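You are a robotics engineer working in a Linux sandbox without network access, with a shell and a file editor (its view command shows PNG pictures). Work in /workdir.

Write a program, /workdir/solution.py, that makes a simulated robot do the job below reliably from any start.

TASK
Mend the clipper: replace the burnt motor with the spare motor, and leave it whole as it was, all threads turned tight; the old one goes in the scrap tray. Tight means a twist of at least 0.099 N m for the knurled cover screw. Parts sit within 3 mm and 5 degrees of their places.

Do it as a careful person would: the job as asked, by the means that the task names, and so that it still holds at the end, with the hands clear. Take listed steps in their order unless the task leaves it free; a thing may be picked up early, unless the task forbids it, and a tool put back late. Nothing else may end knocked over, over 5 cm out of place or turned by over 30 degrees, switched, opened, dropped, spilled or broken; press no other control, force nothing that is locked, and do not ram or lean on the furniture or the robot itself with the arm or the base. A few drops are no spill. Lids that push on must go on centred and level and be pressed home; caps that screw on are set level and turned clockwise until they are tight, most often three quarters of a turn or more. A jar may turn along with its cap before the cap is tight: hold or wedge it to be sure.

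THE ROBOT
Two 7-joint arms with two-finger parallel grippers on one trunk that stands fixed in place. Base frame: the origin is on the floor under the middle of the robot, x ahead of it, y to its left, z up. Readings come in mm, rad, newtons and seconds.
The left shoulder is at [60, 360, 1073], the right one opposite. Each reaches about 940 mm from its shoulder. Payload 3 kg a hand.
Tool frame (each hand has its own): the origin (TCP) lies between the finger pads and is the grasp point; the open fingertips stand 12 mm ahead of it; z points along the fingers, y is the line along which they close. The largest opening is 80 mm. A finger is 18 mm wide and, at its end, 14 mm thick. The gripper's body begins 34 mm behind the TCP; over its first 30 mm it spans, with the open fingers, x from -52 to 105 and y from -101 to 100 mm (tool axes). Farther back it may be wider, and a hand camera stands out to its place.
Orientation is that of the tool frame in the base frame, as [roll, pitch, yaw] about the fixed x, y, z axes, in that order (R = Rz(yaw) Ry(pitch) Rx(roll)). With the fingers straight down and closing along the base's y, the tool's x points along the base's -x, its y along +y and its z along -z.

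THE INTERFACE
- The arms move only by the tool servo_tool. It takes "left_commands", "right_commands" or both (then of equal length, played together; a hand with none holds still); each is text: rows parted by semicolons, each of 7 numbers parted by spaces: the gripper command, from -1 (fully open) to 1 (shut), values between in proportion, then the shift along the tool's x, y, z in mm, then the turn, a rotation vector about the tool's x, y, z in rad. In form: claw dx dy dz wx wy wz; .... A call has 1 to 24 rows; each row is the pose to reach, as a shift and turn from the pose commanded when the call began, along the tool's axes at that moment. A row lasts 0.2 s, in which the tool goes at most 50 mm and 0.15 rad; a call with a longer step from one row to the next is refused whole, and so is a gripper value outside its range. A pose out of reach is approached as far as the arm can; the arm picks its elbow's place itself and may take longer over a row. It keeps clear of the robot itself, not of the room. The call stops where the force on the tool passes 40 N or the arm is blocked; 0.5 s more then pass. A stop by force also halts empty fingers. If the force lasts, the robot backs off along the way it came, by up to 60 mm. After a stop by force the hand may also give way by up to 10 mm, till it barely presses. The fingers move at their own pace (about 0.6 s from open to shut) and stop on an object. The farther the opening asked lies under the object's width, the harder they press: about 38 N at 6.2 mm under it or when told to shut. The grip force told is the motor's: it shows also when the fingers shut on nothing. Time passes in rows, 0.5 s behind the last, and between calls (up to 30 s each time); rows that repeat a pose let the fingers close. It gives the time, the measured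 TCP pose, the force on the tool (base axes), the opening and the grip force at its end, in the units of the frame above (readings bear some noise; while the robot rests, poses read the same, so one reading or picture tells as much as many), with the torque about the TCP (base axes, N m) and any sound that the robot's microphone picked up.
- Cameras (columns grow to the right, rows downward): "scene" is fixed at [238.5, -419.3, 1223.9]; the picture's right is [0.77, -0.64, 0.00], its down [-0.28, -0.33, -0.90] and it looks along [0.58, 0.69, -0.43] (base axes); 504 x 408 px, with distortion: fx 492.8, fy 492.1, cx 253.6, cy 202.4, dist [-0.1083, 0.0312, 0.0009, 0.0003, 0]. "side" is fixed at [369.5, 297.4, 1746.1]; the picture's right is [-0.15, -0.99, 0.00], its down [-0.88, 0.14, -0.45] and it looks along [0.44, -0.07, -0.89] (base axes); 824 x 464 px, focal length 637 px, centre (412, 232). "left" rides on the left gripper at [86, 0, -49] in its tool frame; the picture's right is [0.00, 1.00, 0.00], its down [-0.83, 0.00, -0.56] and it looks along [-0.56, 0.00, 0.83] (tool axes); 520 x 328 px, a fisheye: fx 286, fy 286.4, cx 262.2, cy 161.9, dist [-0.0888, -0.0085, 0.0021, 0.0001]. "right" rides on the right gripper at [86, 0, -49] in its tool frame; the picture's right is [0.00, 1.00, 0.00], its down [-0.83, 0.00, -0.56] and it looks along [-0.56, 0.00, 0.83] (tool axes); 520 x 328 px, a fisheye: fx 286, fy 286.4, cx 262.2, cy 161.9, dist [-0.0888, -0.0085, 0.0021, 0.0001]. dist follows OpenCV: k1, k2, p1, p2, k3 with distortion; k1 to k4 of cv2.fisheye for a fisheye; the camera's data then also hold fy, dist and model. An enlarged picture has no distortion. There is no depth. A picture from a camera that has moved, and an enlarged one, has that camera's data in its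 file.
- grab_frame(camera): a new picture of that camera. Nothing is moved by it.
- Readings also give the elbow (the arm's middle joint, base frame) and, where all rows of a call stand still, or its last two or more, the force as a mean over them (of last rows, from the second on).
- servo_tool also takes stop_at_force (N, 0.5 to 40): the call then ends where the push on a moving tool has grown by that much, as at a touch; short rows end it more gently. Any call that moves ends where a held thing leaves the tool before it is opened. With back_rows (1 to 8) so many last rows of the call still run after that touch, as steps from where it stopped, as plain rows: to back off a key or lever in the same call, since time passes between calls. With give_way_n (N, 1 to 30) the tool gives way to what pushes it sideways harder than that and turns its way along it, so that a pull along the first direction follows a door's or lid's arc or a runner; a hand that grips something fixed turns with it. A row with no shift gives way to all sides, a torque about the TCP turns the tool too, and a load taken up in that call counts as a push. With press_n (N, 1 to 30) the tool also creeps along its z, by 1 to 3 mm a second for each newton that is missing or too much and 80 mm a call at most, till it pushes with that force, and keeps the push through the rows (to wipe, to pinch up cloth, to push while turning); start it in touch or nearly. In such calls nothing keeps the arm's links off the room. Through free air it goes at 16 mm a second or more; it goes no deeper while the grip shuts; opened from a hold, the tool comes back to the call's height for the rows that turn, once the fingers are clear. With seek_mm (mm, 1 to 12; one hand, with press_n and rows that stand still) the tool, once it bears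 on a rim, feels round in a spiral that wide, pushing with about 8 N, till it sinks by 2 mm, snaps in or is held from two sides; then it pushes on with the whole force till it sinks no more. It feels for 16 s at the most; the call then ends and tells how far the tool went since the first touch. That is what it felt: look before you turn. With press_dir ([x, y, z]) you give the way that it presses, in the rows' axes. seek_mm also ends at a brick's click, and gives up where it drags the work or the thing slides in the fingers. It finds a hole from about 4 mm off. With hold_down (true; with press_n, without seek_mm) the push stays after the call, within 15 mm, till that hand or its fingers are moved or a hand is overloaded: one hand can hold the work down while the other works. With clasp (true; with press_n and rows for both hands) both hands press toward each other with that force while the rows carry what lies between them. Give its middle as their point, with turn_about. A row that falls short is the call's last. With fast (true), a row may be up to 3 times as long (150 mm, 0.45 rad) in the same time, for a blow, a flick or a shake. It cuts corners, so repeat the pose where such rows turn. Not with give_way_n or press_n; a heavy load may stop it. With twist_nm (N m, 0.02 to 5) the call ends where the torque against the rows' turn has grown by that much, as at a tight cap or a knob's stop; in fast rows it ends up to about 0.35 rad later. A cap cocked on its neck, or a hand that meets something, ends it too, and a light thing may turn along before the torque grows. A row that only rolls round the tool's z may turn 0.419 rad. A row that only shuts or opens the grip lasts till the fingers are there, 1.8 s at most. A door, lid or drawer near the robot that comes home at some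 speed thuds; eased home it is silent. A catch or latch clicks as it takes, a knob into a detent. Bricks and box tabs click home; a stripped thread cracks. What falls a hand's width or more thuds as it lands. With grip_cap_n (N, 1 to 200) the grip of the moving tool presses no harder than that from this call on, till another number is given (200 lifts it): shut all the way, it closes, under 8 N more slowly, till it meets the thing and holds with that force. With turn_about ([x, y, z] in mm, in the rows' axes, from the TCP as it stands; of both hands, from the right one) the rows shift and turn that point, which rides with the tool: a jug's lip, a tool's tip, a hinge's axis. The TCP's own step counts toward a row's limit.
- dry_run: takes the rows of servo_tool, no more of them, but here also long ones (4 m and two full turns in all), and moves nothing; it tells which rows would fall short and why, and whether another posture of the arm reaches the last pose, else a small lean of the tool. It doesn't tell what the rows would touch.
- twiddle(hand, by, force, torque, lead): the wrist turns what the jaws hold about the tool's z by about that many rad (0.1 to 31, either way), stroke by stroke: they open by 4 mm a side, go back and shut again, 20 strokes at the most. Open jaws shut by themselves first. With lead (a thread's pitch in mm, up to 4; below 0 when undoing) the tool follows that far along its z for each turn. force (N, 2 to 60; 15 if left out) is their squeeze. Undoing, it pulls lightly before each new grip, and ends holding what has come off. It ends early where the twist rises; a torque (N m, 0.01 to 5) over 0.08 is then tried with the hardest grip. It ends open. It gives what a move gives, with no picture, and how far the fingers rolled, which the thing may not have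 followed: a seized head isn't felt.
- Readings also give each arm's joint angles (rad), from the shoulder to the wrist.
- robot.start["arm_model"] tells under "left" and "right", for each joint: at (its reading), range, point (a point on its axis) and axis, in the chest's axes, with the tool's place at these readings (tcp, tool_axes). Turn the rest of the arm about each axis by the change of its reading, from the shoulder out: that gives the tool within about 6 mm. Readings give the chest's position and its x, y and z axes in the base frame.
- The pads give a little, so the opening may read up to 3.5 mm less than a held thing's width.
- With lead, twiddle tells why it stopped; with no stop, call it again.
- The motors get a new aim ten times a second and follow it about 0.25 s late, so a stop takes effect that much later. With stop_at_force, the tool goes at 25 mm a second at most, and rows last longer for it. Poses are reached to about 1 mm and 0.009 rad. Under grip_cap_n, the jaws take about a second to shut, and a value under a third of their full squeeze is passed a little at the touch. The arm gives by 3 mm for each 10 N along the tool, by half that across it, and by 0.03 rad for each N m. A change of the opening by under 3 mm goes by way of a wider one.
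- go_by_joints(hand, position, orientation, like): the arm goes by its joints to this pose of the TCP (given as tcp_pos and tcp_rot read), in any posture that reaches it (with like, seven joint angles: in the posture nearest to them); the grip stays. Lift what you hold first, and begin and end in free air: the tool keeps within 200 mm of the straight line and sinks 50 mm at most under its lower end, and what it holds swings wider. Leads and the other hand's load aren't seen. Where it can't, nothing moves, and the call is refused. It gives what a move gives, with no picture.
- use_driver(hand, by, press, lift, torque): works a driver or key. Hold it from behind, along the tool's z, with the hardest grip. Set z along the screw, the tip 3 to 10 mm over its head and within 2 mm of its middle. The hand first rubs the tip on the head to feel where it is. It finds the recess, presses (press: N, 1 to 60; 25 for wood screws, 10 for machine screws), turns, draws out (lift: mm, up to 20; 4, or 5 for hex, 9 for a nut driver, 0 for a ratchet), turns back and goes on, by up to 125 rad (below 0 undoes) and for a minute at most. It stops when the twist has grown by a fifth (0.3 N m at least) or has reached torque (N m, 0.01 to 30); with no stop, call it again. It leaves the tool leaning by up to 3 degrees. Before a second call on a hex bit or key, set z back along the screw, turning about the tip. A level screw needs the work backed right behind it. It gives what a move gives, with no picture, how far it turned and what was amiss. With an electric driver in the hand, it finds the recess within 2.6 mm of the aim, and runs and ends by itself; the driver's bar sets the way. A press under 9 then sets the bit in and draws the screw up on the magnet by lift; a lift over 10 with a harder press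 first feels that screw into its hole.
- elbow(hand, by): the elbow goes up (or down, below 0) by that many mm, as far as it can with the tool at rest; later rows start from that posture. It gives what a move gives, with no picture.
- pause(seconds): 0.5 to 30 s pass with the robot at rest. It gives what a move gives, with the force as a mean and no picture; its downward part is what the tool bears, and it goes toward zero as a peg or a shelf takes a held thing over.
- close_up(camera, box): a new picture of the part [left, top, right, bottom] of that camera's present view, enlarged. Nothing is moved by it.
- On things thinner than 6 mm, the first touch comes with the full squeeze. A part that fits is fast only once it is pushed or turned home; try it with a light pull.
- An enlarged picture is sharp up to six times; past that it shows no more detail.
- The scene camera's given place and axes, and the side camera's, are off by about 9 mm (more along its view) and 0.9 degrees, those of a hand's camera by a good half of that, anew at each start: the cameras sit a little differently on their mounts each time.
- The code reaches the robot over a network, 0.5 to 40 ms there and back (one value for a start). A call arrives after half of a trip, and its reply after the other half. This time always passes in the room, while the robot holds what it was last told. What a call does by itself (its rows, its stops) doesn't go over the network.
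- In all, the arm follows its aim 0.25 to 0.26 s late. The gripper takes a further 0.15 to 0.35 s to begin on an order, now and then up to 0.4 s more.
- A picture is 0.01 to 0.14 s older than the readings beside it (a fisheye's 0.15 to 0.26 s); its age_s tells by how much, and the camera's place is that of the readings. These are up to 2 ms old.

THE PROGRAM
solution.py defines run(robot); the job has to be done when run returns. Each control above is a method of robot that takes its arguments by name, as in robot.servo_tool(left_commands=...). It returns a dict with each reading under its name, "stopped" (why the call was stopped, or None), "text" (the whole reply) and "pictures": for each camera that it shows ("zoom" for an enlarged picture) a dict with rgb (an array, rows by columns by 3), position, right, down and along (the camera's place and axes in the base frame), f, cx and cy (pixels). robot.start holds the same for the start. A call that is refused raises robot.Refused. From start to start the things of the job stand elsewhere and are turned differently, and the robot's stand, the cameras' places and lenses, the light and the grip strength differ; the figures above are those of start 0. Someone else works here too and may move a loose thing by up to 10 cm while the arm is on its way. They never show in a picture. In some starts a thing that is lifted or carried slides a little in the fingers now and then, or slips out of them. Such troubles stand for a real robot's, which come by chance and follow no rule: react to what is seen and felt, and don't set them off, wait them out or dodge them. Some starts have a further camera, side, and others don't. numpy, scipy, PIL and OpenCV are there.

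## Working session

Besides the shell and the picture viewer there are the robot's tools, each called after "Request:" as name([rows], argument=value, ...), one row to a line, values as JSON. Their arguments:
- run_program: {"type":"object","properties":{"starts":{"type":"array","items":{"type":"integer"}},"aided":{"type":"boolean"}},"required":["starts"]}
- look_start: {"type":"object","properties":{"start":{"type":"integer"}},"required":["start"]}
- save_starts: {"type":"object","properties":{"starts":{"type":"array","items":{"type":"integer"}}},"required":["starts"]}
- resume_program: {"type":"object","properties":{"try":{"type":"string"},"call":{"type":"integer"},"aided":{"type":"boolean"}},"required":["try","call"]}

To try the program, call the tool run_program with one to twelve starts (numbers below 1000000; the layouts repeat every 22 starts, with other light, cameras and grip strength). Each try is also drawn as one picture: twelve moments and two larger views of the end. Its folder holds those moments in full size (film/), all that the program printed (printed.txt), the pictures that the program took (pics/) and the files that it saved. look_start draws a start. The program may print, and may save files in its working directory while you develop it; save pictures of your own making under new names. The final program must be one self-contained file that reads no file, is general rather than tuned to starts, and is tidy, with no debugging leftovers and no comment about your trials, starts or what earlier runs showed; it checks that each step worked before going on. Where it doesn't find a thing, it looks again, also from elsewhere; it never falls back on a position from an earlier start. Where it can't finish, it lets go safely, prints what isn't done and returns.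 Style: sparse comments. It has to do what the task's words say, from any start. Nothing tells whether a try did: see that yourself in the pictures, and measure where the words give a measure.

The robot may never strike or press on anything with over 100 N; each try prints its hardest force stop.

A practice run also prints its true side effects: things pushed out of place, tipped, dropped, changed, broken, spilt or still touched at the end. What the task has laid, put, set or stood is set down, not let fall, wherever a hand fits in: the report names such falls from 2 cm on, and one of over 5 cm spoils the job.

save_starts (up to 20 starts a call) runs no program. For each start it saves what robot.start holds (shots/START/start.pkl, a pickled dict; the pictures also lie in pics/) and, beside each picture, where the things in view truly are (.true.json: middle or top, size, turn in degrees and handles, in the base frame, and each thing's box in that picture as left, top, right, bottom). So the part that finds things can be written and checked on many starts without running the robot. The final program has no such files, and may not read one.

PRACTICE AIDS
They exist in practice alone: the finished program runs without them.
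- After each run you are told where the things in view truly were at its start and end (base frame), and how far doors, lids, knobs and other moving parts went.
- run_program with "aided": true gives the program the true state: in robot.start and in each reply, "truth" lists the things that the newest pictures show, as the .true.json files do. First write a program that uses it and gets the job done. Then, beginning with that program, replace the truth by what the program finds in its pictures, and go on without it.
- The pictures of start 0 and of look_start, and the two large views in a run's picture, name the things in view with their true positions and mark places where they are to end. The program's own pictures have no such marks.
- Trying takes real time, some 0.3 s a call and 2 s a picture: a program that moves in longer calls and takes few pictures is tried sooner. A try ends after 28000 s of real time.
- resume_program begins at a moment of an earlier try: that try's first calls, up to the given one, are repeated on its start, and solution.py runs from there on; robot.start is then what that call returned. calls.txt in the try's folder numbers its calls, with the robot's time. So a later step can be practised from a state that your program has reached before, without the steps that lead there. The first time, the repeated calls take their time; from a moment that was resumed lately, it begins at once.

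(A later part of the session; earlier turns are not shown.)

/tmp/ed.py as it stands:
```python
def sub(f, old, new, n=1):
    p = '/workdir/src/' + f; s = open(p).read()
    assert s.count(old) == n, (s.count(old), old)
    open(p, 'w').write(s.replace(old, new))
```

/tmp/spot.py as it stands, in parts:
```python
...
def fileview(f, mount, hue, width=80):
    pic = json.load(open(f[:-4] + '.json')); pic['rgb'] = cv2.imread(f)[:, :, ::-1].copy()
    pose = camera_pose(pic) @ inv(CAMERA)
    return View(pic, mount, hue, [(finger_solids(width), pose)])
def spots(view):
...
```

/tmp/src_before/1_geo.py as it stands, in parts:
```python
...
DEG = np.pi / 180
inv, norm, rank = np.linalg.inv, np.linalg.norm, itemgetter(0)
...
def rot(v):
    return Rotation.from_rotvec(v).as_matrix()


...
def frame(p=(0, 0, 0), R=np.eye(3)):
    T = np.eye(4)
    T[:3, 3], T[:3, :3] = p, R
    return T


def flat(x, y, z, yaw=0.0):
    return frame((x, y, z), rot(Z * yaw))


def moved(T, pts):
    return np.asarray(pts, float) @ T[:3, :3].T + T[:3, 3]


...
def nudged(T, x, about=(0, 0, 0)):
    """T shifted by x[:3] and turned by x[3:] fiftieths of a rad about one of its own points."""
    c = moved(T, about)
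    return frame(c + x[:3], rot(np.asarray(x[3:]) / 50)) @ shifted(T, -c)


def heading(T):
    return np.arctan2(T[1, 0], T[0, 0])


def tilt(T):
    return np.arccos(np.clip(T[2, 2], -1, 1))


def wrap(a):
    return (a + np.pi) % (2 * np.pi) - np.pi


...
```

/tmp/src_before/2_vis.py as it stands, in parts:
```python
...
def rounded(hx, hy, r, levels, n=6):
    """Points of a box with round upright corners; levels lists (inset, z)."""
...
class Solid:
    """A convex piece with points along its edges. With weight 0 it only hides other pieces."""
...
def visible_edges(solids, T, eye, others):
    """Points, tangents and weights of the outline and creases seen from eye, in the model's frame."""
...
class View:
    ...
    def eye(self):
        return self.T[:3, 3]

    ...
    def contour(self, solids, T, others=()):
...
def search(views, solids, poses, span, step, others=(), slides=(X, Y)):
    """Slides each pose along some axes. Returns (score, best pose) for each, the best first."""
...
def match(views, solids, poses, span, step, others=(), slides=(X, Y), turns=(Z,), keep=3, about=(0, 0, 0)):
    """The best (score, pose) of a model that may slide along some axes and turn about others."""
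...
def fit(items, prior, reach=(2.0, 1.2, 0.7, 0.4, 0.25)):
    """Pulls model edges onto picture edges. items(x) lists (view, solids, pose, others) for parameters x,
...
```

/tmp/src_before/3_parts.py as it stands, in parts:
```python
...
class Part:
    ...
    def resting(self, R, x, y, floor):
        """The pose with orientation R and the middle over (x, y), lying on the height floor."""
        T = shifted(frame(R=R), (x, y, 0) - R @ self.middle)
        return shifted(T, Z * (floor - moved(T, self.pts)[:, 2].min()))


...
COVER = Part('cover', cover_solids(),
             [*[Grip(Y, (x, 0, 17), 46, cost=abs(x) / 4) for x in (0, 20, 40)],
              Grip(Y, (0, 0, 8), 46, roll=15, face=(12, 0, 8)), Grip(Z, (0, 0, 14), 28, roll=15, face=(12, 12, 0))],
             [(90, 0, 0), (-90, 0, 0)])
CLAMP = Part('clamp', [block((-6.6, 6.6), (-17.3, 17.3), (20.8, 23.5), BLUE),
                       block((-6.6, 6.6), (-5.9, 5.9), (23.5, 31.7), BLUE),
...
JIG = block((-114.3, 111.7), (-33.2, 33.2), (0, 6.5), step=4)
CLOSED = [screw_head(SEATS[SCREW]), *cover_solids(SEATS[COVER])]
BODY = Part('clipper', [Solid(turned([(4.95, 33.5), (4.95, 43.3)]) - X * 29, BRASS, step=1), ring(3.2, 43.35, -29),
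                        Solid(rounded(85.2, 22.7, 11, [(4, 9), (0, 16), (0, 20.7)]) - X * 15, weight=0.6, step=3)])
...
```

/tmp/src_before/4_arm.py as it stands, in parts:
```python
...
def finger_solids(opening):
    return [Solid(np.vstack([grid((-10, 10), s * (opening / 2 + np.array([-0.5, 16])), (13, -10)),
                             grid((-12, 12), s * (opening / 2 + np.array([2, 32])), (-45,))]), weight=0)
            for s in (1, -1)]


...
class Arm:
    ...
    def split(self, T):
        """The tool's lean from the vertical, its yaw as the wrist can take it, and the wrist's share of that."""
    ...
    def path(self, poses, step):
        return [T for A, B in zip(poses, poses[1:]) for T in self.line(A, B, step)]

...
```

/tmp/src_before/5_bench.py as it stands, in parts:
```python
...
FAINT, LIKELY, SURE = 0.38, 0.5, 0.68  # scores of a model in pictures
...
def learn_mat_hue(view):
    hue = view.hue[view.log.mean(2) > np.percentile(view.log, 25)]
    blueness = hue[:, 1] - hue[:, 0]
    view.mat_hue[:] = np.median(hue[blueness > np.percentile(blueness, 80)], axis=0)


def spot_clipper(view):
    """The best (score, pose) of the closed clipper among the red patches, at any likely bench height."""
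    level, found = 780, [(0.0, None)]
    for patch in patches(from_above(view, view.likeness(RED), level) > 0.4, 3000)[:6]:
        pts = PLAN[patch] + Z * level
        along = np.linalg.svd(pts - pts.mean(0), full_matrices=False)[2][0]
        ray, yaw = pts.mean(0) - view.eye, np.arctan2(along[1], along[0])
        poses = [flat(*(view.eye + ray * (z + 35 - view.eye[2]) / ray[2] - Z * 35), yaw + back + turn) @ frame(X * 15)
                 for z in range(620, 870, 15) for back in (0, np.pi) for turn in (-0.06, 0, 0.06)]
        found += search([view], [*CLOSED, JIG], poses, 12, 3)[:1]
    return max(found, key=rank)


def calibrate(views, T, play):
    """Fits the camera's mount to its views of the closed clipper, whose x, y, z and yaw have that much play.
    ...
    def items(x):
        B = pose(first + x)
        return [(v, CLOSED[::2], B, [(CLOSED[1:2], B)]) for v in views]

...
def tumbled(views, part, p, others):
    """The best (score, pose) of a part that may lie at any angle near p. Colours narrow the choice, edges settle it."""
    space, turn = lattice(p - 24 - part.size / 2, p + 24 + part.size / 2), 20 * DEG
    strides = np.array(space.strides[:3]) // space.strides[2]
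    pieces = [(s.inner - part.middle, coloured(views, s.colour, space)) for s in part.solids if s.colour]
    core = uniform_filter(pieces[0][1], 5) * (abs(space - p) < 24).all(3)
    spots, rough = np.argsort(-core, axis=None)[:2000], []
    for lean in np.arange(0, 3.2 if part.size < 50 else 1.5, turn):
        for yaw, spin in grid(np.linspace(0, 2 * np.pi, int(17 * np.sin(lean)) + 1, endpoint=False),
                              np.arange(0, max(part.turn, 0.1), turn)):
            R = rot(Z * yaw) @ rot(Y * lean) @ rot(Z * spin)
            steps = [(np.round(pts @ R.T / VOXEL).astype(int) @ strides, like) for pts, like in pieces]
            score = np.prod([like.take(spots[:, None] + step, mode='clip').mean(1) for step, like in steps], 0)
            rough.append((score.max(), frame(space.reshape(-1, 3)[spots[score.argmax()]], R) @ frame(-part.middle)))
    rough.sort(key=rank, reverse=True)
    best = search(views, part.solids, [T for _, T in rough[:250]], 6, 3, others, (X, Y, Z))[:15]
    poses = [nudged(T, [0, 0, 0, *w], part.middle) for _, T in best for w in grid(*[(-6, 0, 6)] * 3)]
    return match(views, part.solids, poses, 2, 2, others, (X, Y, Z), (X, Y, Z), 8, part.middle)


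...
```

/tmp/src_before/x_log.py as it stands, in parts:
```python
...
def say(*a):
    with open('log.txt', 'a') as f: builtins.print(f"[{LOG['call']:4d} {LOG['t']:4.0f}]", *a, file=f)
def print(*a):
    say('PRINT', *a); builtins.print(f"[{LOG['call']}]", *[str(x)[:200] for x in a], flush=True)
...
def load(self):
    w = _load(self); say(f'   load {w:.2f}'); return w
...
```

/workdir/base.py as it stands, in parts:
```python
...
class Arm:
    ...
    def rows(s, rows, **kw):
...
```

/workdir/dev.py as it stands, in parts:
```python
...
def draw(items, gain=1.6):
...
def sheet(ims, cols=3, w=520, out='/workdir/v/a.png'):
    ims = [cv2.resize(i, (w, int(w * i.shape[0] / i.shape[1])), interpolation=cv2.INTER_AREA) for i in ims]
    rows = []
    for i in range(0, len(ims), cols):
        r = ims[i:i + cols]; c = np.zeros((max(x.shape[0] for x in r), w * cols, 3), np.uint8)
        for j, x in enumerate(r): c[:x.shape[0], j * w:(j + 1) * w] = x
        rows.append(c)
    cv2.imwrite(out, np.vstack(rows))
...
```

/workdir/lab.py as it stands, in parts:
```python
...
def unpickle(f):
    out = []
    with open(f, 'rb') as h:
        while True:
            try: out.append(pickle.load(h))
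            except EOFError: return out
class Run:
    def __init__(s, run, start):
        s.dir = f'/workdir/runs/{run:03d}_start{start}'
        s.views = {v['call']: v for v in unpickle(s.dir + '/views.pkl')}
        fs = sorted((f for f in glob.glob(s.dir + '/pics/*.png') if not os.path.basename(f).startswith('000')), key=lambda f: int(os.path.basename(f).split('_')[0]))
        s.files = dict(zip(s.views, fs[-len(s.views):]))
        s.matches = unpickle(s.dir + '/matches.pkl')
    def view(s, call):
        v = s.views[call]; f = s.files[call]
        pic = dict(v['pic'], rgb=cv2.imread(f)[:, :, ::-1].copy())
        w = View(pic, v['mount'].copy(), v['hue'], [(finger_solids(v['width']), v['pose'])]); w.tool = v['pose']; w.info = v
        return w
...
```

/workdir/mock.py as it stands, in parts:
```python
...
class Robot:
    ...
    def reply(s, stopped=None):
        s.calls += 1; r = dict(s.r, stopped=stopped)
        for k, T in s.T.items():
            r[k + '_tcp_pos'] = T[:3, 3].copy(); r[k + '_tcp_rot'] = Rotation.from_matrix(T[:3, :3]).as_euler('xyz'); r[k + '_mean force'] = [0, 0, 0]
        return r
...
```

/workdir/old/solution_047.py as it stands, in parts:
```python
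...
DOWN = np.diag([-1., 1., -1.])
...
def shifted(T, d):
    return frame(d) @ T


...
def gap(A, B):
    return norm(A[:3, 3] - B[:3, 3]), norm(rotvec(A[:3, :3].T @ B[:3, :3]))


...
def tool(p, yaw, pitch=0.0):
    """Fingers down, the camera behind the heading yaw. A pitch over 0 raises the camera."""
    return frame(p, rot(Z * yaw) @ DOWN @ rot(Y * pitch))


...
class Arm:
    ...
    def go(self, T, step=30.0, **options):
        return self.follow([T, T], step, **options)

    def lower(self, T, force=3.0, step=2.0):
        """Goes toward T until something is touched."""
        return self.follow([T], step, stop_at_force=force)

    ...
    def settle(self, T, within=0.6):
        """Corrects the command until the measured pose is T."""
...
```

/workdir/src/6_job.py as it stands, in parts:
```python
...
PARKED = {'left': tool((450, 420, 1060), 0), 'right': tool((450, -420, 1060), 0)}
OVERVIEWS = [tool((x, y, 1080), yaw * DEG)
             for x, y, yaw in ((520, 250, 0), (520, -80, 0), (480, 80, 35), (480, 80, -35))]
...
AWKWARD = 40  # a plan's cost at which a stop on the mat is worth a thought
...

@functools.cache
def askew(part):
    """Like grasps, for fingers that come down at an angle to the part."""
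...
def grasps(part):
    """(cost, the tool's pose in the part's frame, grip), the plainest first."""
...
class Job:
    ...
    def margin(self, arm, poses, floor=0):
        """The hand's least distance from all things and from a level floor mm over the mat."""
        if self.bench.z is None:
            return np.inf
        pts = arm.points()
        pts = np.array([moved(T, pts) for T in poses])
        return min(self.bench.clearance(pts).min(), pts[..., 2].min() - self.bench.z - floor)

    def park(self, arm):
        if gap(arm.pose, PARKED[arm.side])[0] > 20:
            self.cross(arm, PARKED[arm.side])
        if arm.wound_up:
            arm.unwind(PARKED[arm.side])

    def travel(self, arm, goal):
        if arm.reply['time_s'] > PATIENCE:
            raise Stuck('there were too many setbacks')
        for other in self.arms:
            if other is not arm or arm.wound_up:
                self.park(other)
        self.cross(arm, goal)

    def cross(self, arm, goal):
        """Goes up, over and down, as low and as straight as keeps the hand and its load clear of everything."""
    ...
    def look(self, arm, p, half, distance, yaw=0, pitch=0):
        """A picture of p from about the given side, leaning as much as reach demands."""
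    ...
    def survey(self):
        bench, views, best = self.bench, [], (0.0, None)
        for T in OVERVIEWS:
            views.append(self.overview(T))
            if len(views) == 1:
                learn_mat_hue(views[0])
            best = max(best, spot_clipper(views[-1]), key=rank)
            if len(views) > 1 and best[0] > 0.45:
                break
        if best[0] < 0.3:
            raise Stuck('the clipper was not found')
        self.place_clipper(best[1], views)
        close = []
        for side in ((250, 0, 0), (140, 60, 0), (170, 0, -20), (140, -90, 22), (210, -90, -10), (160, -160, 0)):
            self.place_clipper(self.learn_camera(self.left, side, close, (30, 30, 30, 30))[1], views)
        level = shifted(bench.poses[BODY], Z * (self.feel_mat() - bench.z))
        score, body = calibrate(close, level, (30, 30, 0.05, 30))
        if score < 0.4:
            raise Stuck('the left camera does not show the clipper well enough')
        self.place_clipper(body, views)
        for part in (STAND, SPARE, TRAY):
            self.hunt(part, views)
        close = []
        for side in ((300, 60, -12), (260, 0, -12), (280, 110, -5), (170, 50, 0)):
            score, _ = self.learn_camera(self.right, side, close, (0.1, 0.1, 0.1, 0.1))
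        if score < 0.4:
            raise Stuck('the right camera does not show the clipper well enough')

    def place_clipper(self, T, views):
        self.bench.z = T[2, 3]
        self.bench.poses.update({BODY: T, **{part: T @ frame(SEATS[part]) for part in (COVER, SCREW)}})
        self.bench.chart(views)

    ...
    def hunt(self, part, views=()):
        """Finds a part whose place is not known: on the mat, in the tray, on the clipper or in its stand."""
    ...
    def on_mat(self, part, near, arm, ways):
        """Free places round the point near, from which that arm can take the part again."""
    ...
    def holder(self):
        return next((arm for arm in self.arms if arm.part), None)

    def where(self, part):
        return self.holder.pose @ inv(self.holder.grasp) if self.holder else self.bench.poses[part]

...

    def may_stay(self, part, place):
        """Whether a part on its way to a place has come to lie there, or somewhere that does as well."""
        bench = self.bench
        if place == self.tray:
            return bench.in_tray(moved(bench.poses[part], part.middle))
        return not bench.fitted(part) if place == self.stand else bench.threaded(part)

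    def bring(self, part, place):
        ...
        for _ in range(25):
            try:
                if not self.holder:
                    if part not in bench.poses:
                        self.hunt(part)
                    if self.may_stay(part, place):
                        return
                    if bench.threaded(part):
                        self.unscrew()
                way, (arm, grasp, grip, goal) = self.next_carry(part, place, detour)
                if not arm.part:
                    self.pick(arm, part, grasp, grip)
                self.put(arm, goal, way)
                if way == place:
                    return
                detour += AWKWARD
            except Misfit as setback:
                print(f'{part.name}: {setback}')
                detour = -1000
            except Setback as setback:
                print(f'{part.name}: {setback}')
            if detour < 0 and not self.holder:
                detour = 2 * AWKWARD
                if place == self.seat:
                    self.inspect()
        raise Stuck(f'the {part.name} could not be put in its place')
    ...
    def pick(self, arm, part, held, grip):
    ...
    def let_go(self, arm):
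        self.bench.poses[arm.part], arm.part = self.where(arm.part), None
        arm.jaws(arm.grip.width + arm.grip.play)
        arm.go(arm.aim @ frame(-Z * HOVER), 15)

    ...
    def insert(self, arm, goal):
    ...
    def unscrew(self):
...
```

```bash
cd /workdir && cat > /tmp/spot3.py <<'E'
import sys; sys.path.insert(0,'/tmp')
from spot import *
d = sys.argv[1]
mount, hue = np.zeros(6), np.zeros(2)
V = [fileview(f'runs/{d}/pics/{n}.png', mount, hue) for n in sys.argv[2:]]
learn_mat_hue(V[0])
best = max((spot_clipper(v) for v in V), key=rank)
class Robot:
    start = pickle.load(open('/workdir/shots/0/start.pkl', 'rb'))
job = Job(Robot); job.place_clipper(best[1], V)
def setpose(arm, T):
    arm.reply = dict(arm.reply); arm.reply[arm.side + '_tcp_pos'] = T[:3, 3]; arm.reply[arm.side + '_tcp_rot'] = Rotation.from_matrix(T[:3, :3]).as_euler('xyz'); arm.aim = T
setpose(job.left, OVERVIEWS[1]); setpose(job.right, PARKED['right'])
def play(self, rows, **o):
    for _, T in rows:
        lean, yaw, _ = self.split(T); print(T[:3, 3], f'lean {norm(lean) / DEG:.0f} yaw {yaw / DEG:.0f} margin {job.margin(self, [T]):.0f}')
    setpose(self, rows[-1][1]); print('--')
Arm.play = play; Arm.photo = lambda *a: None
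job.look(job.left, moved(best[1], (-2, 0, 52)), 55, 250, 0, 0)
E
./py /tmp/spot3.py 047_start20 005_left 009_left; ./py /tmp/spot3.py 047_start42 005_left 009_left; for n in 005_left 009_left 014_left 018_left; do cut -c1-140 runs/047_start20/pics/$n.json; echo; done; cat runs/047_start20/printed.txt
```

```text
[ 520.  -80. 1080.] lean 0 yaw 0 margin 258
[ 520.  -80. 1080.] lean 0 yaw 0 margin 258
[ 547.18  -49.98 1065.6 ] lean 0 yaw 0 margin 240
[ 574.37  -19.97 1051.2 ] lean 0 yaw 0 margin 225
[ 601.55   10.05 1036.8 ] lean 0 yaw -0 margin 211
[ 628.73   40.07 1022.4 ] lean 0 yaw -0 margin 196
[ 655.92   70.08 1008.  ] lean 0 yaw 0 margin 182
[683.1 100.1 993.6] lean 0 yaw 0 margin 168
[710.28 130.11 979.2 ] lean 0 yaw 0 margin 153
[737.47 160.13 964.8 ] lean 0 yaw 0 margin 139
[737.47 160.13 964.8 ] lean 0 yaw 0 margin 139
[737.47 160.13 964.8 ] lean 0 yaw 0 margin 139
--
[ 520.  -80. 1080.] lean 0 yaw 0 margin 269
[ 520.  -80. 1080.] lean 0 yaw 0 margin 269
[ 547.15  -49.14 1063.72] lean 0 yaw -0 margin 253
[ 574.31  -18.27 1047.45] lean 0 yaw 0 margin 237
[ 601.46   12.59 1031.17] lean 0 yaw 0 margin 220
[ 628.62   43.46 1014.9 ] lean 0 yaw -0 margin 204
[655.77  74.32 998.62] lean 0 yaw -0 margin 188
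[682.92 105.19 982.35] lean 0 yaw -0 margin 171
[710.08 136.05 966.07] lean 0 yaw -0 margin 155
[737.23 166.92 949.8 ] lean 0 yaw -0 margin 139
[737.23 166.92 949.8 ] lean 0 yaw -0 margin 139
[737.23 166.92 949.8 ] lean 0 yaw -0 margin 139
--
{"position": [435.4, 250.2, 1131.2], "right": [-0.0003, 1.0, 0.0001], "down": [0.8273, 0.0001, 0.5619], "along": [0.5619, 0.0002, -0.8273], 

{"position": [434.1, -79.2, 1128.7], "right": [0.0, 1.0, 0.0001], "down": [0.8273, -0.0001, 0.5618], "along": [0.5618, 0.0001, -0.8273], "f"

{"position": [440.5, 246.6, 1136.4], "right": [-0.0075, 1.0, 0.0011], "down": [0.8327, 0.0056, 0.5537], "along": [0.5537, 0.0051, -0.8327], 

{"position": [433.2, -79.7, 1129.5], "right": [-0.005, 1.0, -0.0062], "down": [0.8289, 0.0076, 0.5594], "along": [0.5594, -0.0023, -0.8289],

find the parts: the left arm was stopped on its way: stopped in row 20 (left hand): the force on the tool passed its limit at 41 N (the readings are from after the stop); the commanded pose is now the measured one
spare motor: it was not where it had been
The clipper is mended.
```

```bash
cd /workdir && cat > /tmp/spot4.py <<'E'
import sys; sys.path.insert(0,'/tmp')
from spot import *
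rng = np.random.default_rng(0)
for k in range(10):
    mount, hue = np.zeros(6), np.zeros(2)
    v = fileview('runs/047_start20/pics/005_left.png', mount, hue)
    d = rng.normal(0, 1.5, 3); v.given[:3, 3] += d; v.hidden_by[0][1][:3, 3] += d + rng.normal(0, 1, 3)
    learn_mat_hue(v)
    print(' | '.join(f'{f[0][0]:.3f} {f[0][1][:3, 3].round()} n={len(v.contour([*CLOSED, JIG], f[0][1])[0])}' for f in spots(v)))
E
./py /tmp/spot4.py; ls -d runs/0*/ | sed 's/_start.*//' | sort | uniq -c | tr '\n' ' '; ls runs/046_start184/pics | head -14 | tr '\n' ' '
```

```text
0.655 [808. 154. 740.] n=479 | 0.350 [1064.  602.  620.] n=191 | 0.379 [1137.  456.  620.] n=484 | 0.565 [1147.  788.  620.] n=185
0.654 [808. 157. 740.] n=479 | 0.371 [1066.  602.  620.] n=162 | 0.385 [1135.  460.  620.] n=479 | 0.600 [1130.  754.  620.] n=120
0.650 [802. 155. 740.] n=479 | 0.366 [1040.  592.  635.] n=166 | 0.367 [1126.  449.  620.] n=484 | 0.596 [1123.  751.  620.] n=126
0.642 [808. 156. 740.] n=478 | 0.352 [1063.  599.  620.] n=207 | 0.374 [1136.  457.  620.] n=481 | 0.507 [1146.  788.  620.] n=235
0.642 [805. 155. 740.] n=478 | 0.366 [1062.  600.  620.] n=176 | 0.377 [1134.  459.  620.] n=481 | 0.588 [1129.  753.  620.] n=129
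0.655 [805. 155. 740.] n=478 | 0.355 [1061.  598.  620.] n=199 | 0.375 [1133.  459.  620.] n=484 | 0.568 [1121.  766.  635.] n=174
0.645 [792. 157. 755.] n=477 | 0.338 [1063.  598.  620.] n=228 | 0.375 [1138.  460.  620.] n=480 | 0.421 [1146.  788.  620.] n=292
0.656 [810. 156. 740.] n=479 | 0.360 [1065.  603.  620.] n=218 | 0.376 [1140.  461.  620.] n=484 | 0.597 [1145.  782.  620.] n=152
0.655 [810. 157. 740.] n=479 | 0.367 [1066.  604.  620.] n=180 | 0.383 [1138.  461.  620.] n=484 | 0.586 [1127.  769.  635.] n=128
0.659 [806. 156. 740.] n=479 | 0.359 [1061.  599.  620.] n=180 | 0.373 [1137.  463.  620.] n=454 | 0.526 [1144.  788.  620.] n=212
      1 runs/002       1 runs/003       1 runs/004       1 runs/005       1 runs/006       1 runs/007       1 runs/008       1 runs/009       1 runs/010       1 runs/011       1 runs/012       1 runs/013       1 runs/014       1 runs/015       1 runs/016       1 runs/017       1 runs/018       1 runs/019       1 runs/020       1 runs/021       4 runs/022       1 runs/023       1 runs/024       4 runs/025       4 runs/026       2 runs/027       4 runs/028      12 runs/029      12 runs/030      12 runs/031      12 runs/032      12 runs/033      12 runs/034      12 runs/035      12 runs/036      12 runs/037       1 runs/038       1 runs/039      12 runs/040      12 runs/041      12 runs/042       8 runs/043       6 runs/044      12 runs/045      12 runs/046      12 runs/047 000_left.json 000_left.png 000_right.json 000_right.png 000_scene.json 000_scene.png 000_side.json 000_side.png 005_left.json 005_left.png 009_left.json 009_left.png 013_zoom.json 013_zoom.png 
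```

Request:
save_starts(starts=[20])

```text
shots/20: start.pkl, pics/000_scene.true.json, pics/000_right.true.json, pics/000_left.true.json, pics/000_side.true.json
```

```bash
cd /workdir && cat > /tmp/spot5.py <<'E'
import sys; sys.path.insert(0,'/tmp')
from spot import *
class Robot:
    start = pickle.load(open('/workdir/shots/20/start.pkl', 'rb'))
arm = Arm(Robot, 'left'); print(arm.camera, arm.width)
rng = np.random.default_rng(0)
for k in range(12):
    mount, hue = np.zeros(6), np.zeros(2)
    v = fileview('runs/047_start20/pics/005_left.png', mount, hue)
    pose = v.given @ inv(arm.camera)
    d = rng.normal(0, 1, 3) * (k > 0); v.given[:3, 3] += d; pose[:3, 3] += d
    v.hidden_by = [(finger_solids(80), pose)]
    learn_mat_hue(v)
    print(pose[:3, 3], ' | '.join(f'{f[0][0]:.3f} {f[0][1][:3, 3].round()} n={len(v.contour([*CLOSED, JIG], f[0][1])[0])}' for f in spots(v)))
E
./py /tmp/spot5.py
```

```text
[[ -0.    -0.83  -0.56  84.9 ]
 [  1.    -0.     0.     0.31]
 [ -0.    -0.56   0.83 -50.9 ]
 [  0.     0.     0.     1.  ]] 79.9
[ 520.31  249.9  1080.3 ] 0.643 [792. 158. 755.] n=477 | 0.362 [1030.  585.  650.] n=135 | 0.392 [1137.  459.  620.] n=472 | 0.643 [1129.  753.  620.] n=104
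[ 520.41  249.36 1080.67] 0.644 [792. 157. 755.] n=478 | 0.357 [1047.  593.  635.] n=135 | 0.389 [1138.  459.  620.] n=472 | 0.643 [1130.  753.  620.] n=104
[ 521.61  250.84 1079.6 ] 0.655 [808. 156. 740.] n=478 | 0.353 [1049.  596.  635.] n=131 | 0.394 [1135.  459.  620.] n=472 | 0.644 [1129.  753.  620.] n=104
[ 519.04  249.27 1080.35] 0.655 [806. 154. 740.] n=479 | 0.353 [1045.  593.  635.] n=135 | 0.390 [1136.  459.  620.] n=472 | 0.643 [1128.  753.  620.] n=104
[ 517.98  249.68 1079.06] 0.643 [804. 155. 740.] n=478 | 0.354 [1042.  592.  635.] n=135 | 0.389 [1131.  458.  620.] n=471 | 0.641 [1125.  752.  620.] n=104
[ 519.58  249.35 1079.99] 0.649 [806. 155. 740.] n=478 | 0.354 [1048.  595.  635.] n=131 | 0.386 [1133.  459.  620.] n=472 | 0.643 [1128.  752.  620.] n=104
[ 520.72  250.94 1080.18] 0.650 [792. 159. 755.] n=477 | 0.354 [1049.  597.  635.] n=131 | 0.388 [1138.  460.  620.] n=472 | 0.644 [1129.  755.  620.] n=106
[ 521.68  249.23 1080.66] 0.651 [794. 158. 755.] n=477 | 0.354 [1048.  593.  635.] n=135 | 0.394 [1136.  458.  620.] n=472 | 0.643 [1131.  753.  620.] n=103
[ 521.21  249.99 1079.56] 0.648 [807. 155. 740.] n=478 | 0.361 [1030.  585.  650.] n=135 | 0.385 [1134.  456.  620.] n=474 | 0.642 [1129.  753.  620.] n=104
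[ 519.39  249.44 1080.52] 0.653 [807. 154. 740.] n=479 | 0.354 [1046.  593.  635.] n=135 | 0.393 [1137.  459.  620.] n=472 | 0.643 [1128.  753.  620.] n=103
[ 519.3   249.69 1080.14] 0.643 [791. 158. 755.] n=477 | 0.354 [1045.  593.  635.] n=135 | 0.394 [1133.  459.  620.] n=472 | 0.643 [1128.  753.  620.] n=104
[ 520.85  250.11 1080.66] 0.655 [808. 155. 740.] n=479 | 0.356 [1047.  594.  635.] n=135 | 0.388 [1139.  460.  620.] n=473 | 0.643 [1130.  754.  620.] n=104
```

```bash
cd /workdir && cat > /tmp/spot6.py <<'E'
import sys; sys.path.insert(0,'/tmp')
from spot import *
from multiprocessing import Pool
S = [*CLOSED, JIG]
def one(d):
    fs = sorted(f for f in glob.glob(d + '/pics/0*_left.png') if not os.path.basename(f).startswith('000'))[:2]
    if len(fs) < 2: return d, []
    mount, hue = np.zeros(6), np.zeros(2)
    V = [fileview(f, mount, hue) for f in fs]
    learn_mat_hue(V[0]); out = []
    for i, v in enumerate(V):
        for f in spots(v):
            s, T = f[0]
            share = v.contour(S, T)[3].sum() / visible_edges(S, T, v.eye, [])[2].sum()
            both = [(a, search([V[1 - i]], S, [P], 15, 3)[0][0], P) for a, P in f]
            out.append((i, s, share, T, both))
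    return d, out
if __name__ == '__main__':
    ds = sorted(glob.glob('runs/04[0-25-7]_start*')) + sorted(glob.glob('runs/035_start*'))
    with Pool(2) as p: R = dict(p.map(one, ds))
    pickle.dump(R, open('/tmp/spots.pkl', 'wb'))
E
time OMP_NUM_THREADS=1 ./py /tmp/spot6.py; nproc
```

```text
2
real	2m8.104s
user	3m58.425s
sys	0m2.646s
```

```bash
cd /workdir && cat > /tmp/spot7.py <<'E'
from lab import *
R = pickle.load(open('/tmp/spots.pkl', 'rb'))
def true(T): return abs(wrap(heading(T) + np.pi / 2)) < 0.15 and abs(T[2, 3] - 742) < 50 and T[1, 3] < 260 and T[0,3] < 900
rules = {'now': lambda s, sh, b: s, 'share': lambda s, sh, b: s * sh, 'mean': lambda s, sh, b: max((a + o) / 2 for a, o, _ in b), 'min': lambda s, sh, b: max(min(a, o) for a, o, _ in b)}
for name, rule in rules.items():
    rows = []
    for d, out in R.items():
        t = max([rule(s, sh, b) for i, s, sh, T, b in out if true(T)], default=0); f = max([rule(s, sh, b) for i, s, sh, T, b in out if not true(T)], default=0)
        rows.append((t - f, t, f, d[5:]))
    rows.sort(); print(name, len(rows), 'least true %.2f, most false %.2f' % (min(r[1] for r in rows), max(r[2] for r in rows)), ' '.join(f'{d}:{t:.2f}/{f:.2f}' for _, t, f, d in rows[:6]))
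zs = []; z2 = []
for d, out in R.items():
    zs.append(max(((s, T) for i, s, sh, T, b in out), key=rank)[1][2, 3])
    z2.append(max(((a + o, P) for i, s, sh, T, b in out for a, o, P in b), key=rank)[1][2, 3])
print(np.unique(zs, return_counts=True), np.unique(z2, return_counts=True))
print('true share', np.percentile([sh for out in R.values() for i, s, sh, T, b in out if true(T)], [0, 5, 25, 50]))
E
./py /tmp/spot7.py
```

```text
now 84 least true 0.62, most false 0.56 047_start20:0.64/0.56 041_start149:0.64/0.53 035_start122:0.65/0.41 041_start155:0.66/0.41 045_start173:0.64/0.39 035_start127:0.66/0.41
share 84 least true 0.54, most false 0.33 041_start149:0.56/0.33 046_start184:0.54/0.30 045_start173:0.57/0.31 046_start215:0.58/0.32 042_start162:0.58/0.31 040_start140:0.57/0.30
mean 84 least true 0.62, most false 0.57 041_start149:0.62/0.57 041_start155:0.65/0.38 047_start20:0.64/0.36 040_start132:0.64/0.33 045_start177:0.67/0.35 046_start188:0.64/0.32
min 84 least true 0.60, most false 0.53 041_start149:0.60/0.53 041_start155:0.64/0.35 046_start185:0.65/0.34 041_start147:0.65/0.33 040_start139:0.65/0.32 042_start163:0.67/0.35
(array([725., 740., 755.]), array([14, 63,  7])) (array([725., 740., 755.]), array([15, 62,  7]))
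true share [0.68 0.82 0.87 0.88]
```

```bash
cd /workdir && cp -r src old/src_ctx10a && cat /tmp/ed.py; grep -h "slipped" runs/0{35,40,41,42,45,46,47}_start*/printed.txt | sed 's/\[[0-9]*\] //' | sort | uniq -c
cat > /tmp/cov.py <<'E'
import sys; sys.path.insert(0,'/tmp')
from spot import *
def setup(d, body):
    mount, hue = np.zeros(6), np.zeros(2)
    fs = sorted(glob.glob(f'runs/{d}/pics/*_zoom.png'))
    learn_mat_hue(fileview(f'runs/{d}/pics/005_left.png', mount, hue))
    V = [fileview(f, mount, hue) for f in fs[:6]]
    for v in V: v.hidden_by = []
    for k in (2, 4, 6): s, body = calibrate(V[:k], body, (30, 30, 0.05, 30))
    print('cal', s, body[:3, 3], mount)
    return mount, hue, body
def zoom(d, n, mount, hue):
    v = fileview(f'runs/{d}/pics/{n}_zoom.png', mount, hue); v.hidden_by = []; return v
if __name__ == '__main__':
    d = '047_start206'
    mount, hue, body = setup(d, flat(790, 105, 742, -np.pi / 2))
    pickle.dump((mount, hue, body), open('/tmp/c206.pkl', 'wb'))
    V = [zoom(d, n, mount, hue) for n in (429, 433, 436, 440)]
    out = []
    for R in (np.eye(3), rot(X * np.pi)):
        g = [COVER.resting(rot(Z * yaw) @ R, 770, 320, 742) for yaw in np.arange(0, 6.28, 0.053)]
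        s, T = match(V[:2], COVER.solids, g, 30, 2, keep=5, about=COVER.middle)
        print(s, moved(T, COVER.middle), heading(T) / DEG, tilt(T) / DEG)
        s, T = match(V, COVER.solids, [T], 2, 2, (), (X, Y, Z), (X, Y, Z), 8, COVER.middle)
        print('  free', s, moved(T, COVER.middle), heading(T) / DEG, tilt(T) / DEG)
        out += draw([(v, COVER.solids, T, []) for v in V[:2]])
    sheet(out, 2, 620)
E
./py /tmp/cov.py
```

```text
def sub(f, old, new, n=1):
    p = '/workdir/src/' + f; s = open(p).read()
    assert s.count(old) == n, (s.count(old), old)
    open(p, 'w').write(s.replace(old, new))
      6 burnt motor: it slipped from the fingers
      3 cover: it slipped from the fingers
      2 screw: it slipped from the fingers
      7 spare motor: it slipped from the fingers
      7 yoke: it slipped from the fingers
cal 0.7896296358671341 [789.6  103.92 742.06] [-4.95 -1.99 -4.93 -0.25  0.14 -0.56]
0.44155345728239714 [759.2  331.68 756.62] 83.33957089206172 8.537736462515939e-07
  free 0.45675031250857967 [757.38 332.49 764.  ] 82.36717951627237 3.762256750595072
0.6748015058602426 [758.48 333.33 756.62] -97.25006745625112 180.0
  free 0.7859424606370073 [758.12 333.32 757.23] -97.45068763174972 178.27856981721166
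```

View /workdir/v/a.png

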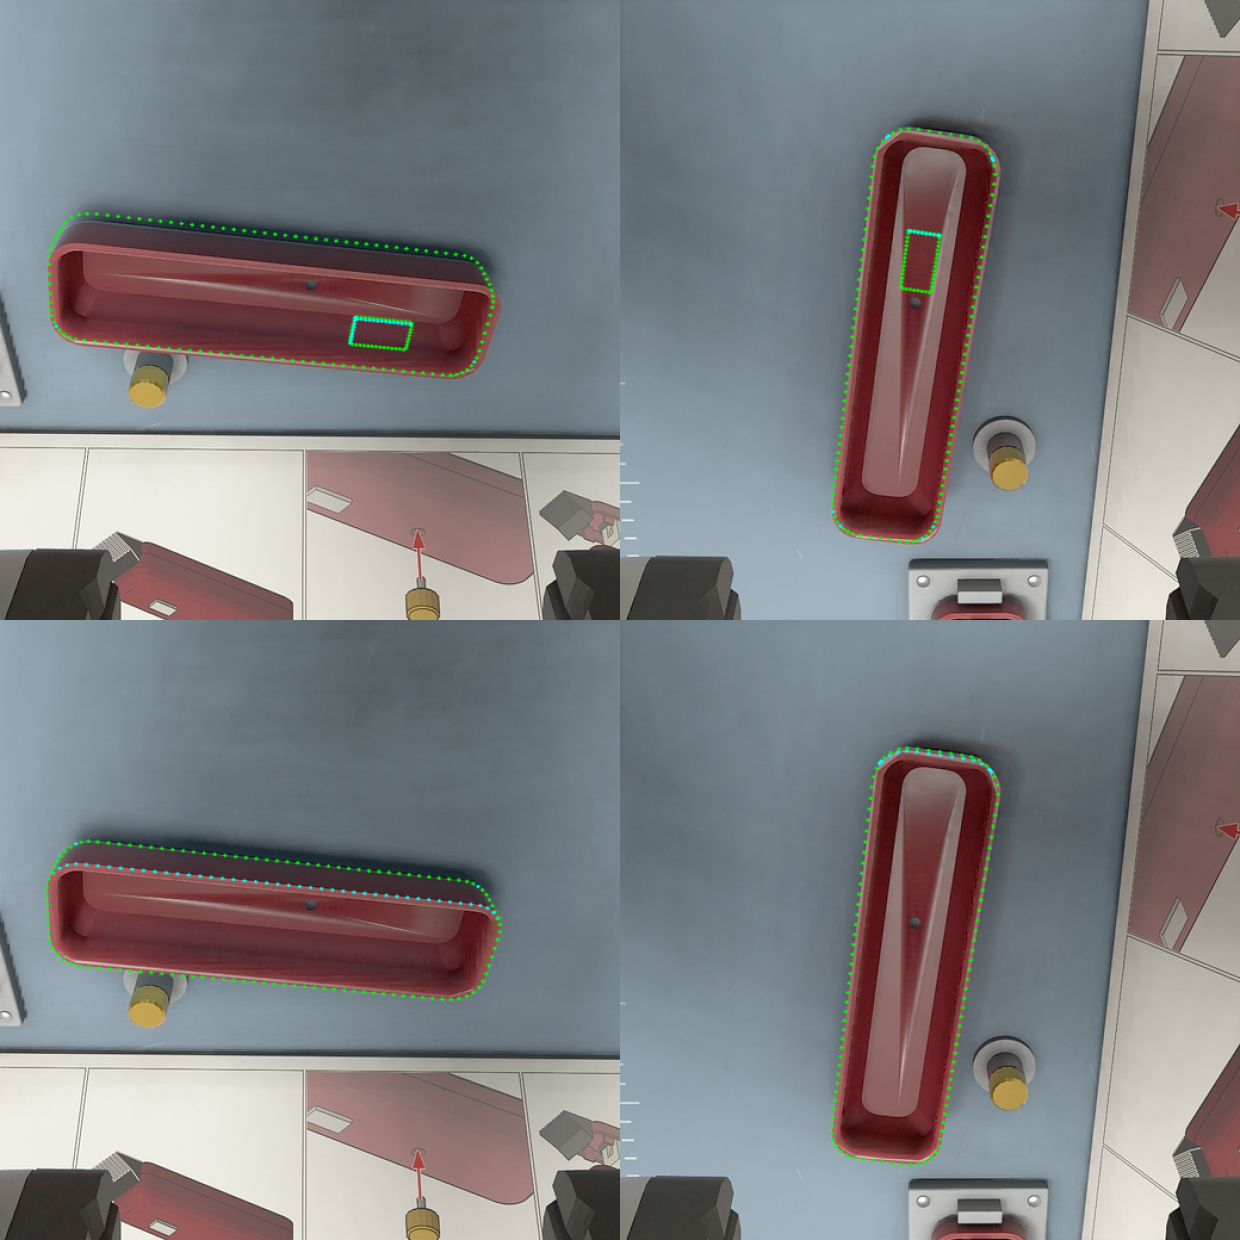

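```bash
cd /workdir && cat > /tmp/cov2.py <<'E'
import sys; sys.path.insert(0,'/tmp')
from cov import *
d = '047_start206'
mount, hue, body = pickle.load(open('/tmp/c206.pkl', 'rb'))
V = [zoom(d, n, mount, hue) for n in (429, 433, 436, 440)]
T = COVER.resting(rot(Z * -97.4 * DEG) @ rot(X * np.pi), 758.3, 333.3, 742)
s, T = match(V, COVER.solids, [T], 2, 2, (), (X, Y, Z), (X, Y, Z), 8, COVER.middle)
def items(x):
    return
for w in (1.5, 2, 2.5, 3):
    for r in (8, 10):
        rim = Solid(rounded(85 - w, 22.8 - w, r, [(0, -0.02), (0, 0.02)]), step=4)
        print(w, r, fit(lambda x: [(v, [rim], nudged(T, x), ()) for v in V], [0.01] * 6, (0.35, 0.25))[1], match(V, [*COVER.solids, rim], [T], 2, 2, (), (X, Y, Z), (X, Y, Z), 8, COVER.middle)[0])
rim = Solid(rounded(83, 20.8, 10, [(0, -0.02), (0, 0.02)]), step=4)
S2 = [*COVER.solids, rim]
def best(V, S, R, p):
    g = [COVER.resting(rot(Z * yaw) @ R, *p[:2], 742) for yaw in np.arange(0, 6.28, 0.053)]
    return match(V, S, g, 20, 2, keep=3, about=COVER.middle)
for pair in ((429, 433), (444, 447), (458, 461), (436, 440), (558, 561), (572, 575)):
    W = [zoom(d, n, mount, hue) for n in pair]; p = (758, 333) if pair[0] < 540 else (685, 386)
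    print(pair, [round(best(W, S, R, p)[0], 2) for S, R in ((S2, np.eye(3)), (COVER.solids, rot(X * np.pi)), (S2, rot(X * np.pi)))])
n = 0
for dd in sorted(glob.glob('runs/04[0-25-6]_start*')):
    if not os.path.exists(dd + '/finds.pkl'): continue
    for f in unpickle(dd + '/finds.pkl'):
        if f['part'] == 'cover' and not f['any_angle']:
            R = Run(int(dd[5:8]), int(dd.split('start')[1])); W = [R.view(c) for c in f['calls']]
            print(dd, f['calls'], [round(best(W, S, Q, f['p'])[0], 2) for S, Q in ((S2, np.eye(3)), (COVER.solids, rot(X * np.pi)), (S2, rot(X * np.pi)))], flush=True)
E
time ./py /tmp/cov2.py
```

```text
1.5 8 0.3248102802861521 0.5688109484440691
1.5 10 0.32099650228474647 0.5955065705673922
2 8 0.42250056147103277 0.6167040810523218
2 10 0.430952313778308 0.6193039898796446
2.5 8 0.5182819735819258 0.692453113127877
2.5 10 0.5386746408883837 0.7007270781512824
3 8 0.5792067002820936 0.6944782059874233
3 10 0.5505009330278302 0.6843721349594867
(429, 433) [np.float64(0.44), np.float64(0.67), np.float64(0.56)]
(444, 447) [np.float64(0.47), np.float64(0.69), np.float64(0.56)]
(458, 461) [np.float64(0.46), np.float64(0.67), np.float64(0.6)]
(436, 440) [np.float64(0.41), np.float64(0.71), np.float64(0.61)]
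(558, 561) [np.float64(0.43), np.float64(0.74), np.float64(0.57)]
(572, 575) [np.float64(0.4), np.float64(0.72), np.float64(0.57)]
runs/040_start137 [340, 343] [np.float64(0.42), np.float64(0.14), np.float64(0.13)]
runs/040_start137 [353, 356] [np.float64(0.43), np.float64(0.16), np.float64(0.19)]
runs/040_start137 [369, 372] [np.float64(0.73), np.float64(0.33), np.float64(0.24)]
runs/041_start145 [146, 149] [np.float64(0.67), np.float64(0.26), np.float64(0.19)]
runs/041_start148 [421, 424] [np.float64(0.15), np.float64(0.12), np.float64(0.13)]
runs/041_start148 [437, 440] [np.float64(0.62), np.float64(0.25), np.float64(0.25)]
runs/042_start168 [356, 359] [np.float64(0.71), np.float64(0.25), np.float64(0.25)]
runs/042_start169 [353, 356] [np.float64(0.14), np.float64(0.13), np.float64(0.12)]
runs/042_start169 [369, 372] [np.float64(0.72), np.float64(0.25), np.float64(0.21)]
runs/046_start215 [320, 323] [np.float64(0.12), np.float64(0.12), np.float64(0.11)]
runs/046_start215 [336, 339] [np.float64(0.71), np.float64(0.22), np.float64(0.25)]
real	1m54.103s
user	1m53.983s
sys	0m0.199s
```

```bash
cd /workdir && cat src/x_flip.py src/x_quick.py | head -90; grep -n "def spot_clipper" -r src; grep -n "^COVER = " -r src; grep -n "def tumbled" -r src
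```

```text
def run(robot):
    np.set_printoptions(precision=2, suppress=True)
    job = Job(robot); arm = job.left
    def show(tag): print(tag, np.array(arm.read('joint angles')), np.round(gap(arm.pose, T), 3), arm.wound_up, arm.reply['time_s'], arm.reply['stopped'])
    p = np.array([600, 50, 900.])
    yaw0 = -60
    T = tool(p, yaw0 * DEG); job.travel(arm, T); show('down')
    for az in (80, 40, 0, -30):
        T = frame(p, rot(rot(Z * az * DEG) @ Y * -60 * DEG)) @ tool(0 * Z, yaw0 * DEG); arm.go(T); show(f'az {az}')
    T = tool(p, yaw0 * DEG); job.travel(arm, T); show('after travel')
    T = PARKED['left']; job.park(arm); show('parked')
    arm.reply = robot.go_by_joints(hand='left', position=T[:3, 3].tolist(), orientation=Rotation.from_matrix(T[:3, :3]).as_euler('xyz').tolist(), like=[0.3, -0.3, 0.1, 2.3, 2.9, -0.9, -2.8])
    arm.aim = arm.pose; show('wound'); print(arm.reply['text'])
    arm.unwind(T); show('unwound'); print(arm.reply['text'])
    T = tool(p, 0); job.travel(arm, T); show('after travel')
    job.park(arm)


def coloured_spots(*a): return []
src/5_bench.py:31:def spot_clipper(view):
src/3_parts.py:83:COVER = Part('cover', cover_solids(),
src/5_bench.py:83:def tumbled(views, part, p, others):
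```

```bash
cd /workdir && cat > /tmp/cov3.py <<'E'
import sys; sys.path.insert(0,'/tmp')
from cov import *
for dd in sorted(glob.glob('runs/04[0-25-6]_start*')):
    if not os.path.exists(dd + '/finds.pkl'): continue
    for f in unpickle(dd + '/finds.pkl'):
        if f['part'] == 'cover' and not f['any_angle']:
            R = Run(int(dd[5:8]), int(dd.split('start')[1])); W = [R.view(c) for c in f['calls']]
            g = [COVER.resting(rot(Z * yaw), *f['p'][:2], 742) for yaw in np.arange(0, 6.28, 0.053)]
            s, T = match(W, COVER.solids, g, 20, 2, keep=5, about=COVER.middle)
            if s > 0.5: print(dd, round(s, 2), 'reversed', round(match(W, COVER.solids, [T @ frame(R=rot(Z * np.pi))], 4, 1, about=COVER.middle)[0], 2), flush=True)
E
time ./py /tmp/cov3.py
```

```text
runs/040_start137 0.73 reversed 0.53
runs/041_start145 0.67 reversed 0.47
runs/041_start148 0.62 reversed 0.47
runs/042_start168 0.71 reversed 0.53
runs/042_start169 0.72 reversed 0.49
runs/046_start215 0.71 reversed 0.49
real	0m21.102s
user	0m21.151s
sys	0m0.092s
```

```bash
cd /workdir && cat > /tmp/e1.py <<'E'
import sys; sys.path.insert(0, '/tmp')
from ed import sub
sub('3_parts.py', "             [(90, 0, 0), (-90, 0, 0)])\nCLAMP", "             [(90, 0, 0), (-90, 0, 0), (180, 0, 0)])\nCLAMP")
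sub('5_bench.py', "np.arange(0, 3.2 if part.size < 50 else 1.5, turn)", "np.arange(0, 3.2, turn)")
sub('5_bench.py', '''    level, found = 780, [(0.0, None)]
''', '''    level, found, solids = 780, [(0.0, None)], [*CLOSED, JIG]
''')
sub('5_bench.py', '''        found += search([view], [*CLOSED, JIG], poses, 12, 3)[:1]
''', '''        score, T = search([view], solids, poses, 12, 3)[0]
        # The card shows clippers too, and a half-hidden one may fit as well as the real one.
        in_sight = len(view.contour(solids, T)[0]) / len(visible_edges(solids, T, view.eye, [])[0])
        found.append((score * in_sight, T))
''')
sub('6_job.py', "if len(views) > 1 and best[0] > 0.45:", "if len(views) > 1 and best[0] > LIKELY:")
sub('6_job.py', "if best[0] < 0.3:", "if best[0] < FAINT:")
sub('6_job.py', '''@functools.cache
def askew(part):''', '''def from_below(part):
    return [(cost, grasp, grip) for cost, grasp, grip in grasps(part) if grasp[2, 2] > 0.85]


@functools.cache
def askew(part):''')
sub('6_job.py', '''    def may_stay(self, part, place):''', '''    def turn_cover(self):
        """Lifts the cover, which lies on its back, if the left hand can take it there, and passes it on."""
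        plan, _ = self.plan(COVER, [(0, self.where(COVER))], [self.left], from_below)
        if plan:
            self.pick(self.left, COVER, *plan[1:3])
            self.pass_cover()

    def pass_cover(self):
        """The left hand holds the cover out sideways, and the right one takes it from the other side."""
        left, right = self.arms
        p = np.array([self.bench.poses[BODY][0, 3] - 70, 0, self.bench.z + 170])
        self.travel(left, frame(p, rot(-X * np.pi / 2) @ DOWN))
        cover, R = self.where(COVER), left.pose[:3, :3]
        T = frame(moved(cover, (np.copysign(42, cover[:3, 0] @ R[:, 2]), 0, 17)), R @ rot(X * np.pi))
        right.opening = 70
        self.cross(right, T @ frame(-Z * 80))
        right.settle(T @ frame(-Z * 80), 1.5)
        if not right.lower(T, 4, 4) and gap(right.pose, T)[0] < 4:
            right.jaws(0)
        if abs(right.width - left.width) < 4:
            right.part, right.grasp, right.grip, left.part = COVER, inv(cover) @ right.pose, COVER.grips[0], None
        empty = right if left.part else left
        empty.jaws(70)
        empty.go(empty.aim @ frame(-Z * 80))
        self.park(empty)
        self.cross(self.holder, tool(p, 0))

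    def may_stay(self, part, place):''')
sub('6_job.py', '''                        self.unscrew()
''', '''                        self.unscrew()
                    elif part is COVER and tilt(bench.poses[part]) > 135 * DEG:
                        self.turn_cover()
''')
sub('6_job.py', '''                    return
                detour += AWKWARD
''', '''                    return
                if part is COVER:
                    self.hunt(part)  # its two ends look alike from below
                detour += AWKWARD
''')
E
python3 /tmp/e1.py
cat > src/x_back.py <<'E'


# ---- harness: lay the cover on its back, then let the program put it on ----
def lay_on_back(self):
    rng = np.random.default_rng(int(abs(self.left.pose[0, 3]) * 1000) % 9999)
    b = self.bench
    plan, _ = self.plan(COVER, [(0, self.where(COVER))], [self.left])
    self.pick(self.left, COVER, *plan[1:3]); self.pass_cover()
    say('HARNESS holder', self.holder and self.holder.side)
    back = [(0, rot(X * np.pi))]
    for arm, near in ((self.right, b.poses[BODY][:3, 3] * (1, 0, 0) - (100, 0, 0)), (self.left, b.poses[BODY][:3, 3] + (-60, rng.uniform(100, 300), 0))):
        goals = sorted(((c + rng.uniform(0, 25), shifted(T, Z * 8)) for c, T in self.on_mat(COVER, near, self.left, back)), key=rank)
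        plan, _ = self.plan(COVER, goals, [arm], from_below)
        if not arm.part: self.pick(arm, COVER, *plan[1:3])
        self.travel(arm, shifted(plan[3], Z * 30) @ arm.grasp); arm.go(plan[3] @ arm.grasp); self.let_go(arm)
        self.hunt(COVER)
        if rng.random() < 0.25: break
    say('HARNESS done'); b.poses.pop(COVER)
_steps = Job.steps
def steps(self):
    s = _steps(self)
    return s[:4] + [('harness', lambda: lay_on_back(self))] + s[8:9]
Job.steps = steps
_pass = Job.pass_cover
def pass_cover(self):
    say('pass_cover'); _pass(self); say('   passed to', self.holder.side, 'w', self.holder.width, 'grasp', self.holder.grasp[:3, 3])
Job.pass_cover = pass_cover
_jaws = Arm.jaws
def jaws(self, opening):
    _jaws(self, opening)
    if sys._getframe(1).f_code.co_name == 'pass_cover':
        r = self.reply; say('   jaws', self.side, opening, *[f"{s} {np.array(r[s + '_tcp_pos'])} w {r[s + '_gripper_width']} F {np.array(r[s + '_ft_force'])} j {np.array(r[s + '_joint angles'])}" for s in ('left', 'right')])
        if opening == 0: self.robot.grab_frame(camera='scene')
Arm.jaws = jaws
E
sed -i 's/^        s.files = dict(zip(s.views, fs\[-len(s.views):\]))/        fs = [f for f in fs if "scene" not in f]; s.files = dict(zip(s.views, fs[-len(s.views):]))/' lab.py
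cat > /tmp/spot8.py <<'E'
import sys; sys.path.insert(0,'/tmp')
from spot import *
for d in ('047_start20', '041_start149', '046_start184', '045_start173'):
    fs = sorted(f for f in glob.glob(f'runs/{d}/pics/0*_left.png') if not os.path.basename(f).startswith('000'))[:2]
    mount, hue = np.zeros(6), np.zeros(2); V = [fileview(f, mount, hue) for f in fs]; learn_mat_hue(V[0])
    print(d, [(round(s, 2), T[:3, 3].round().tolist()) for s, T in map(spot_clipper, V)])
E
./py /tmp/spot8.py; python3 mock.py 17 | tail -3; ./build.sh src/[0-9]_*.py src/x_log.py src/x_back.py
```

```text
047_start20 [(np.float64(0.64), [792.0, 158.0, 755.0]), (np.float64(0.64), [809.0, 163.0, 740.0])]
041_start149 [(np.float64(0.64), [854.0, 200.0, 740.0]), (np.float64(0.39), [836.0, 226.0, 755.0])]
046_start184 [(np.float64(0.62), [797.0, 100.0, 740.0]), (np.float64(0.62), [802.0, 110.0, 740.0])]
045_start173 [(np.float64(0.64), [791.0, 156.0, 755.0]), (np.float64(0.61), [789.0, 156.0, 755.0])]
arc -70 70
The clipper is mended.
calls 237 time 428
```

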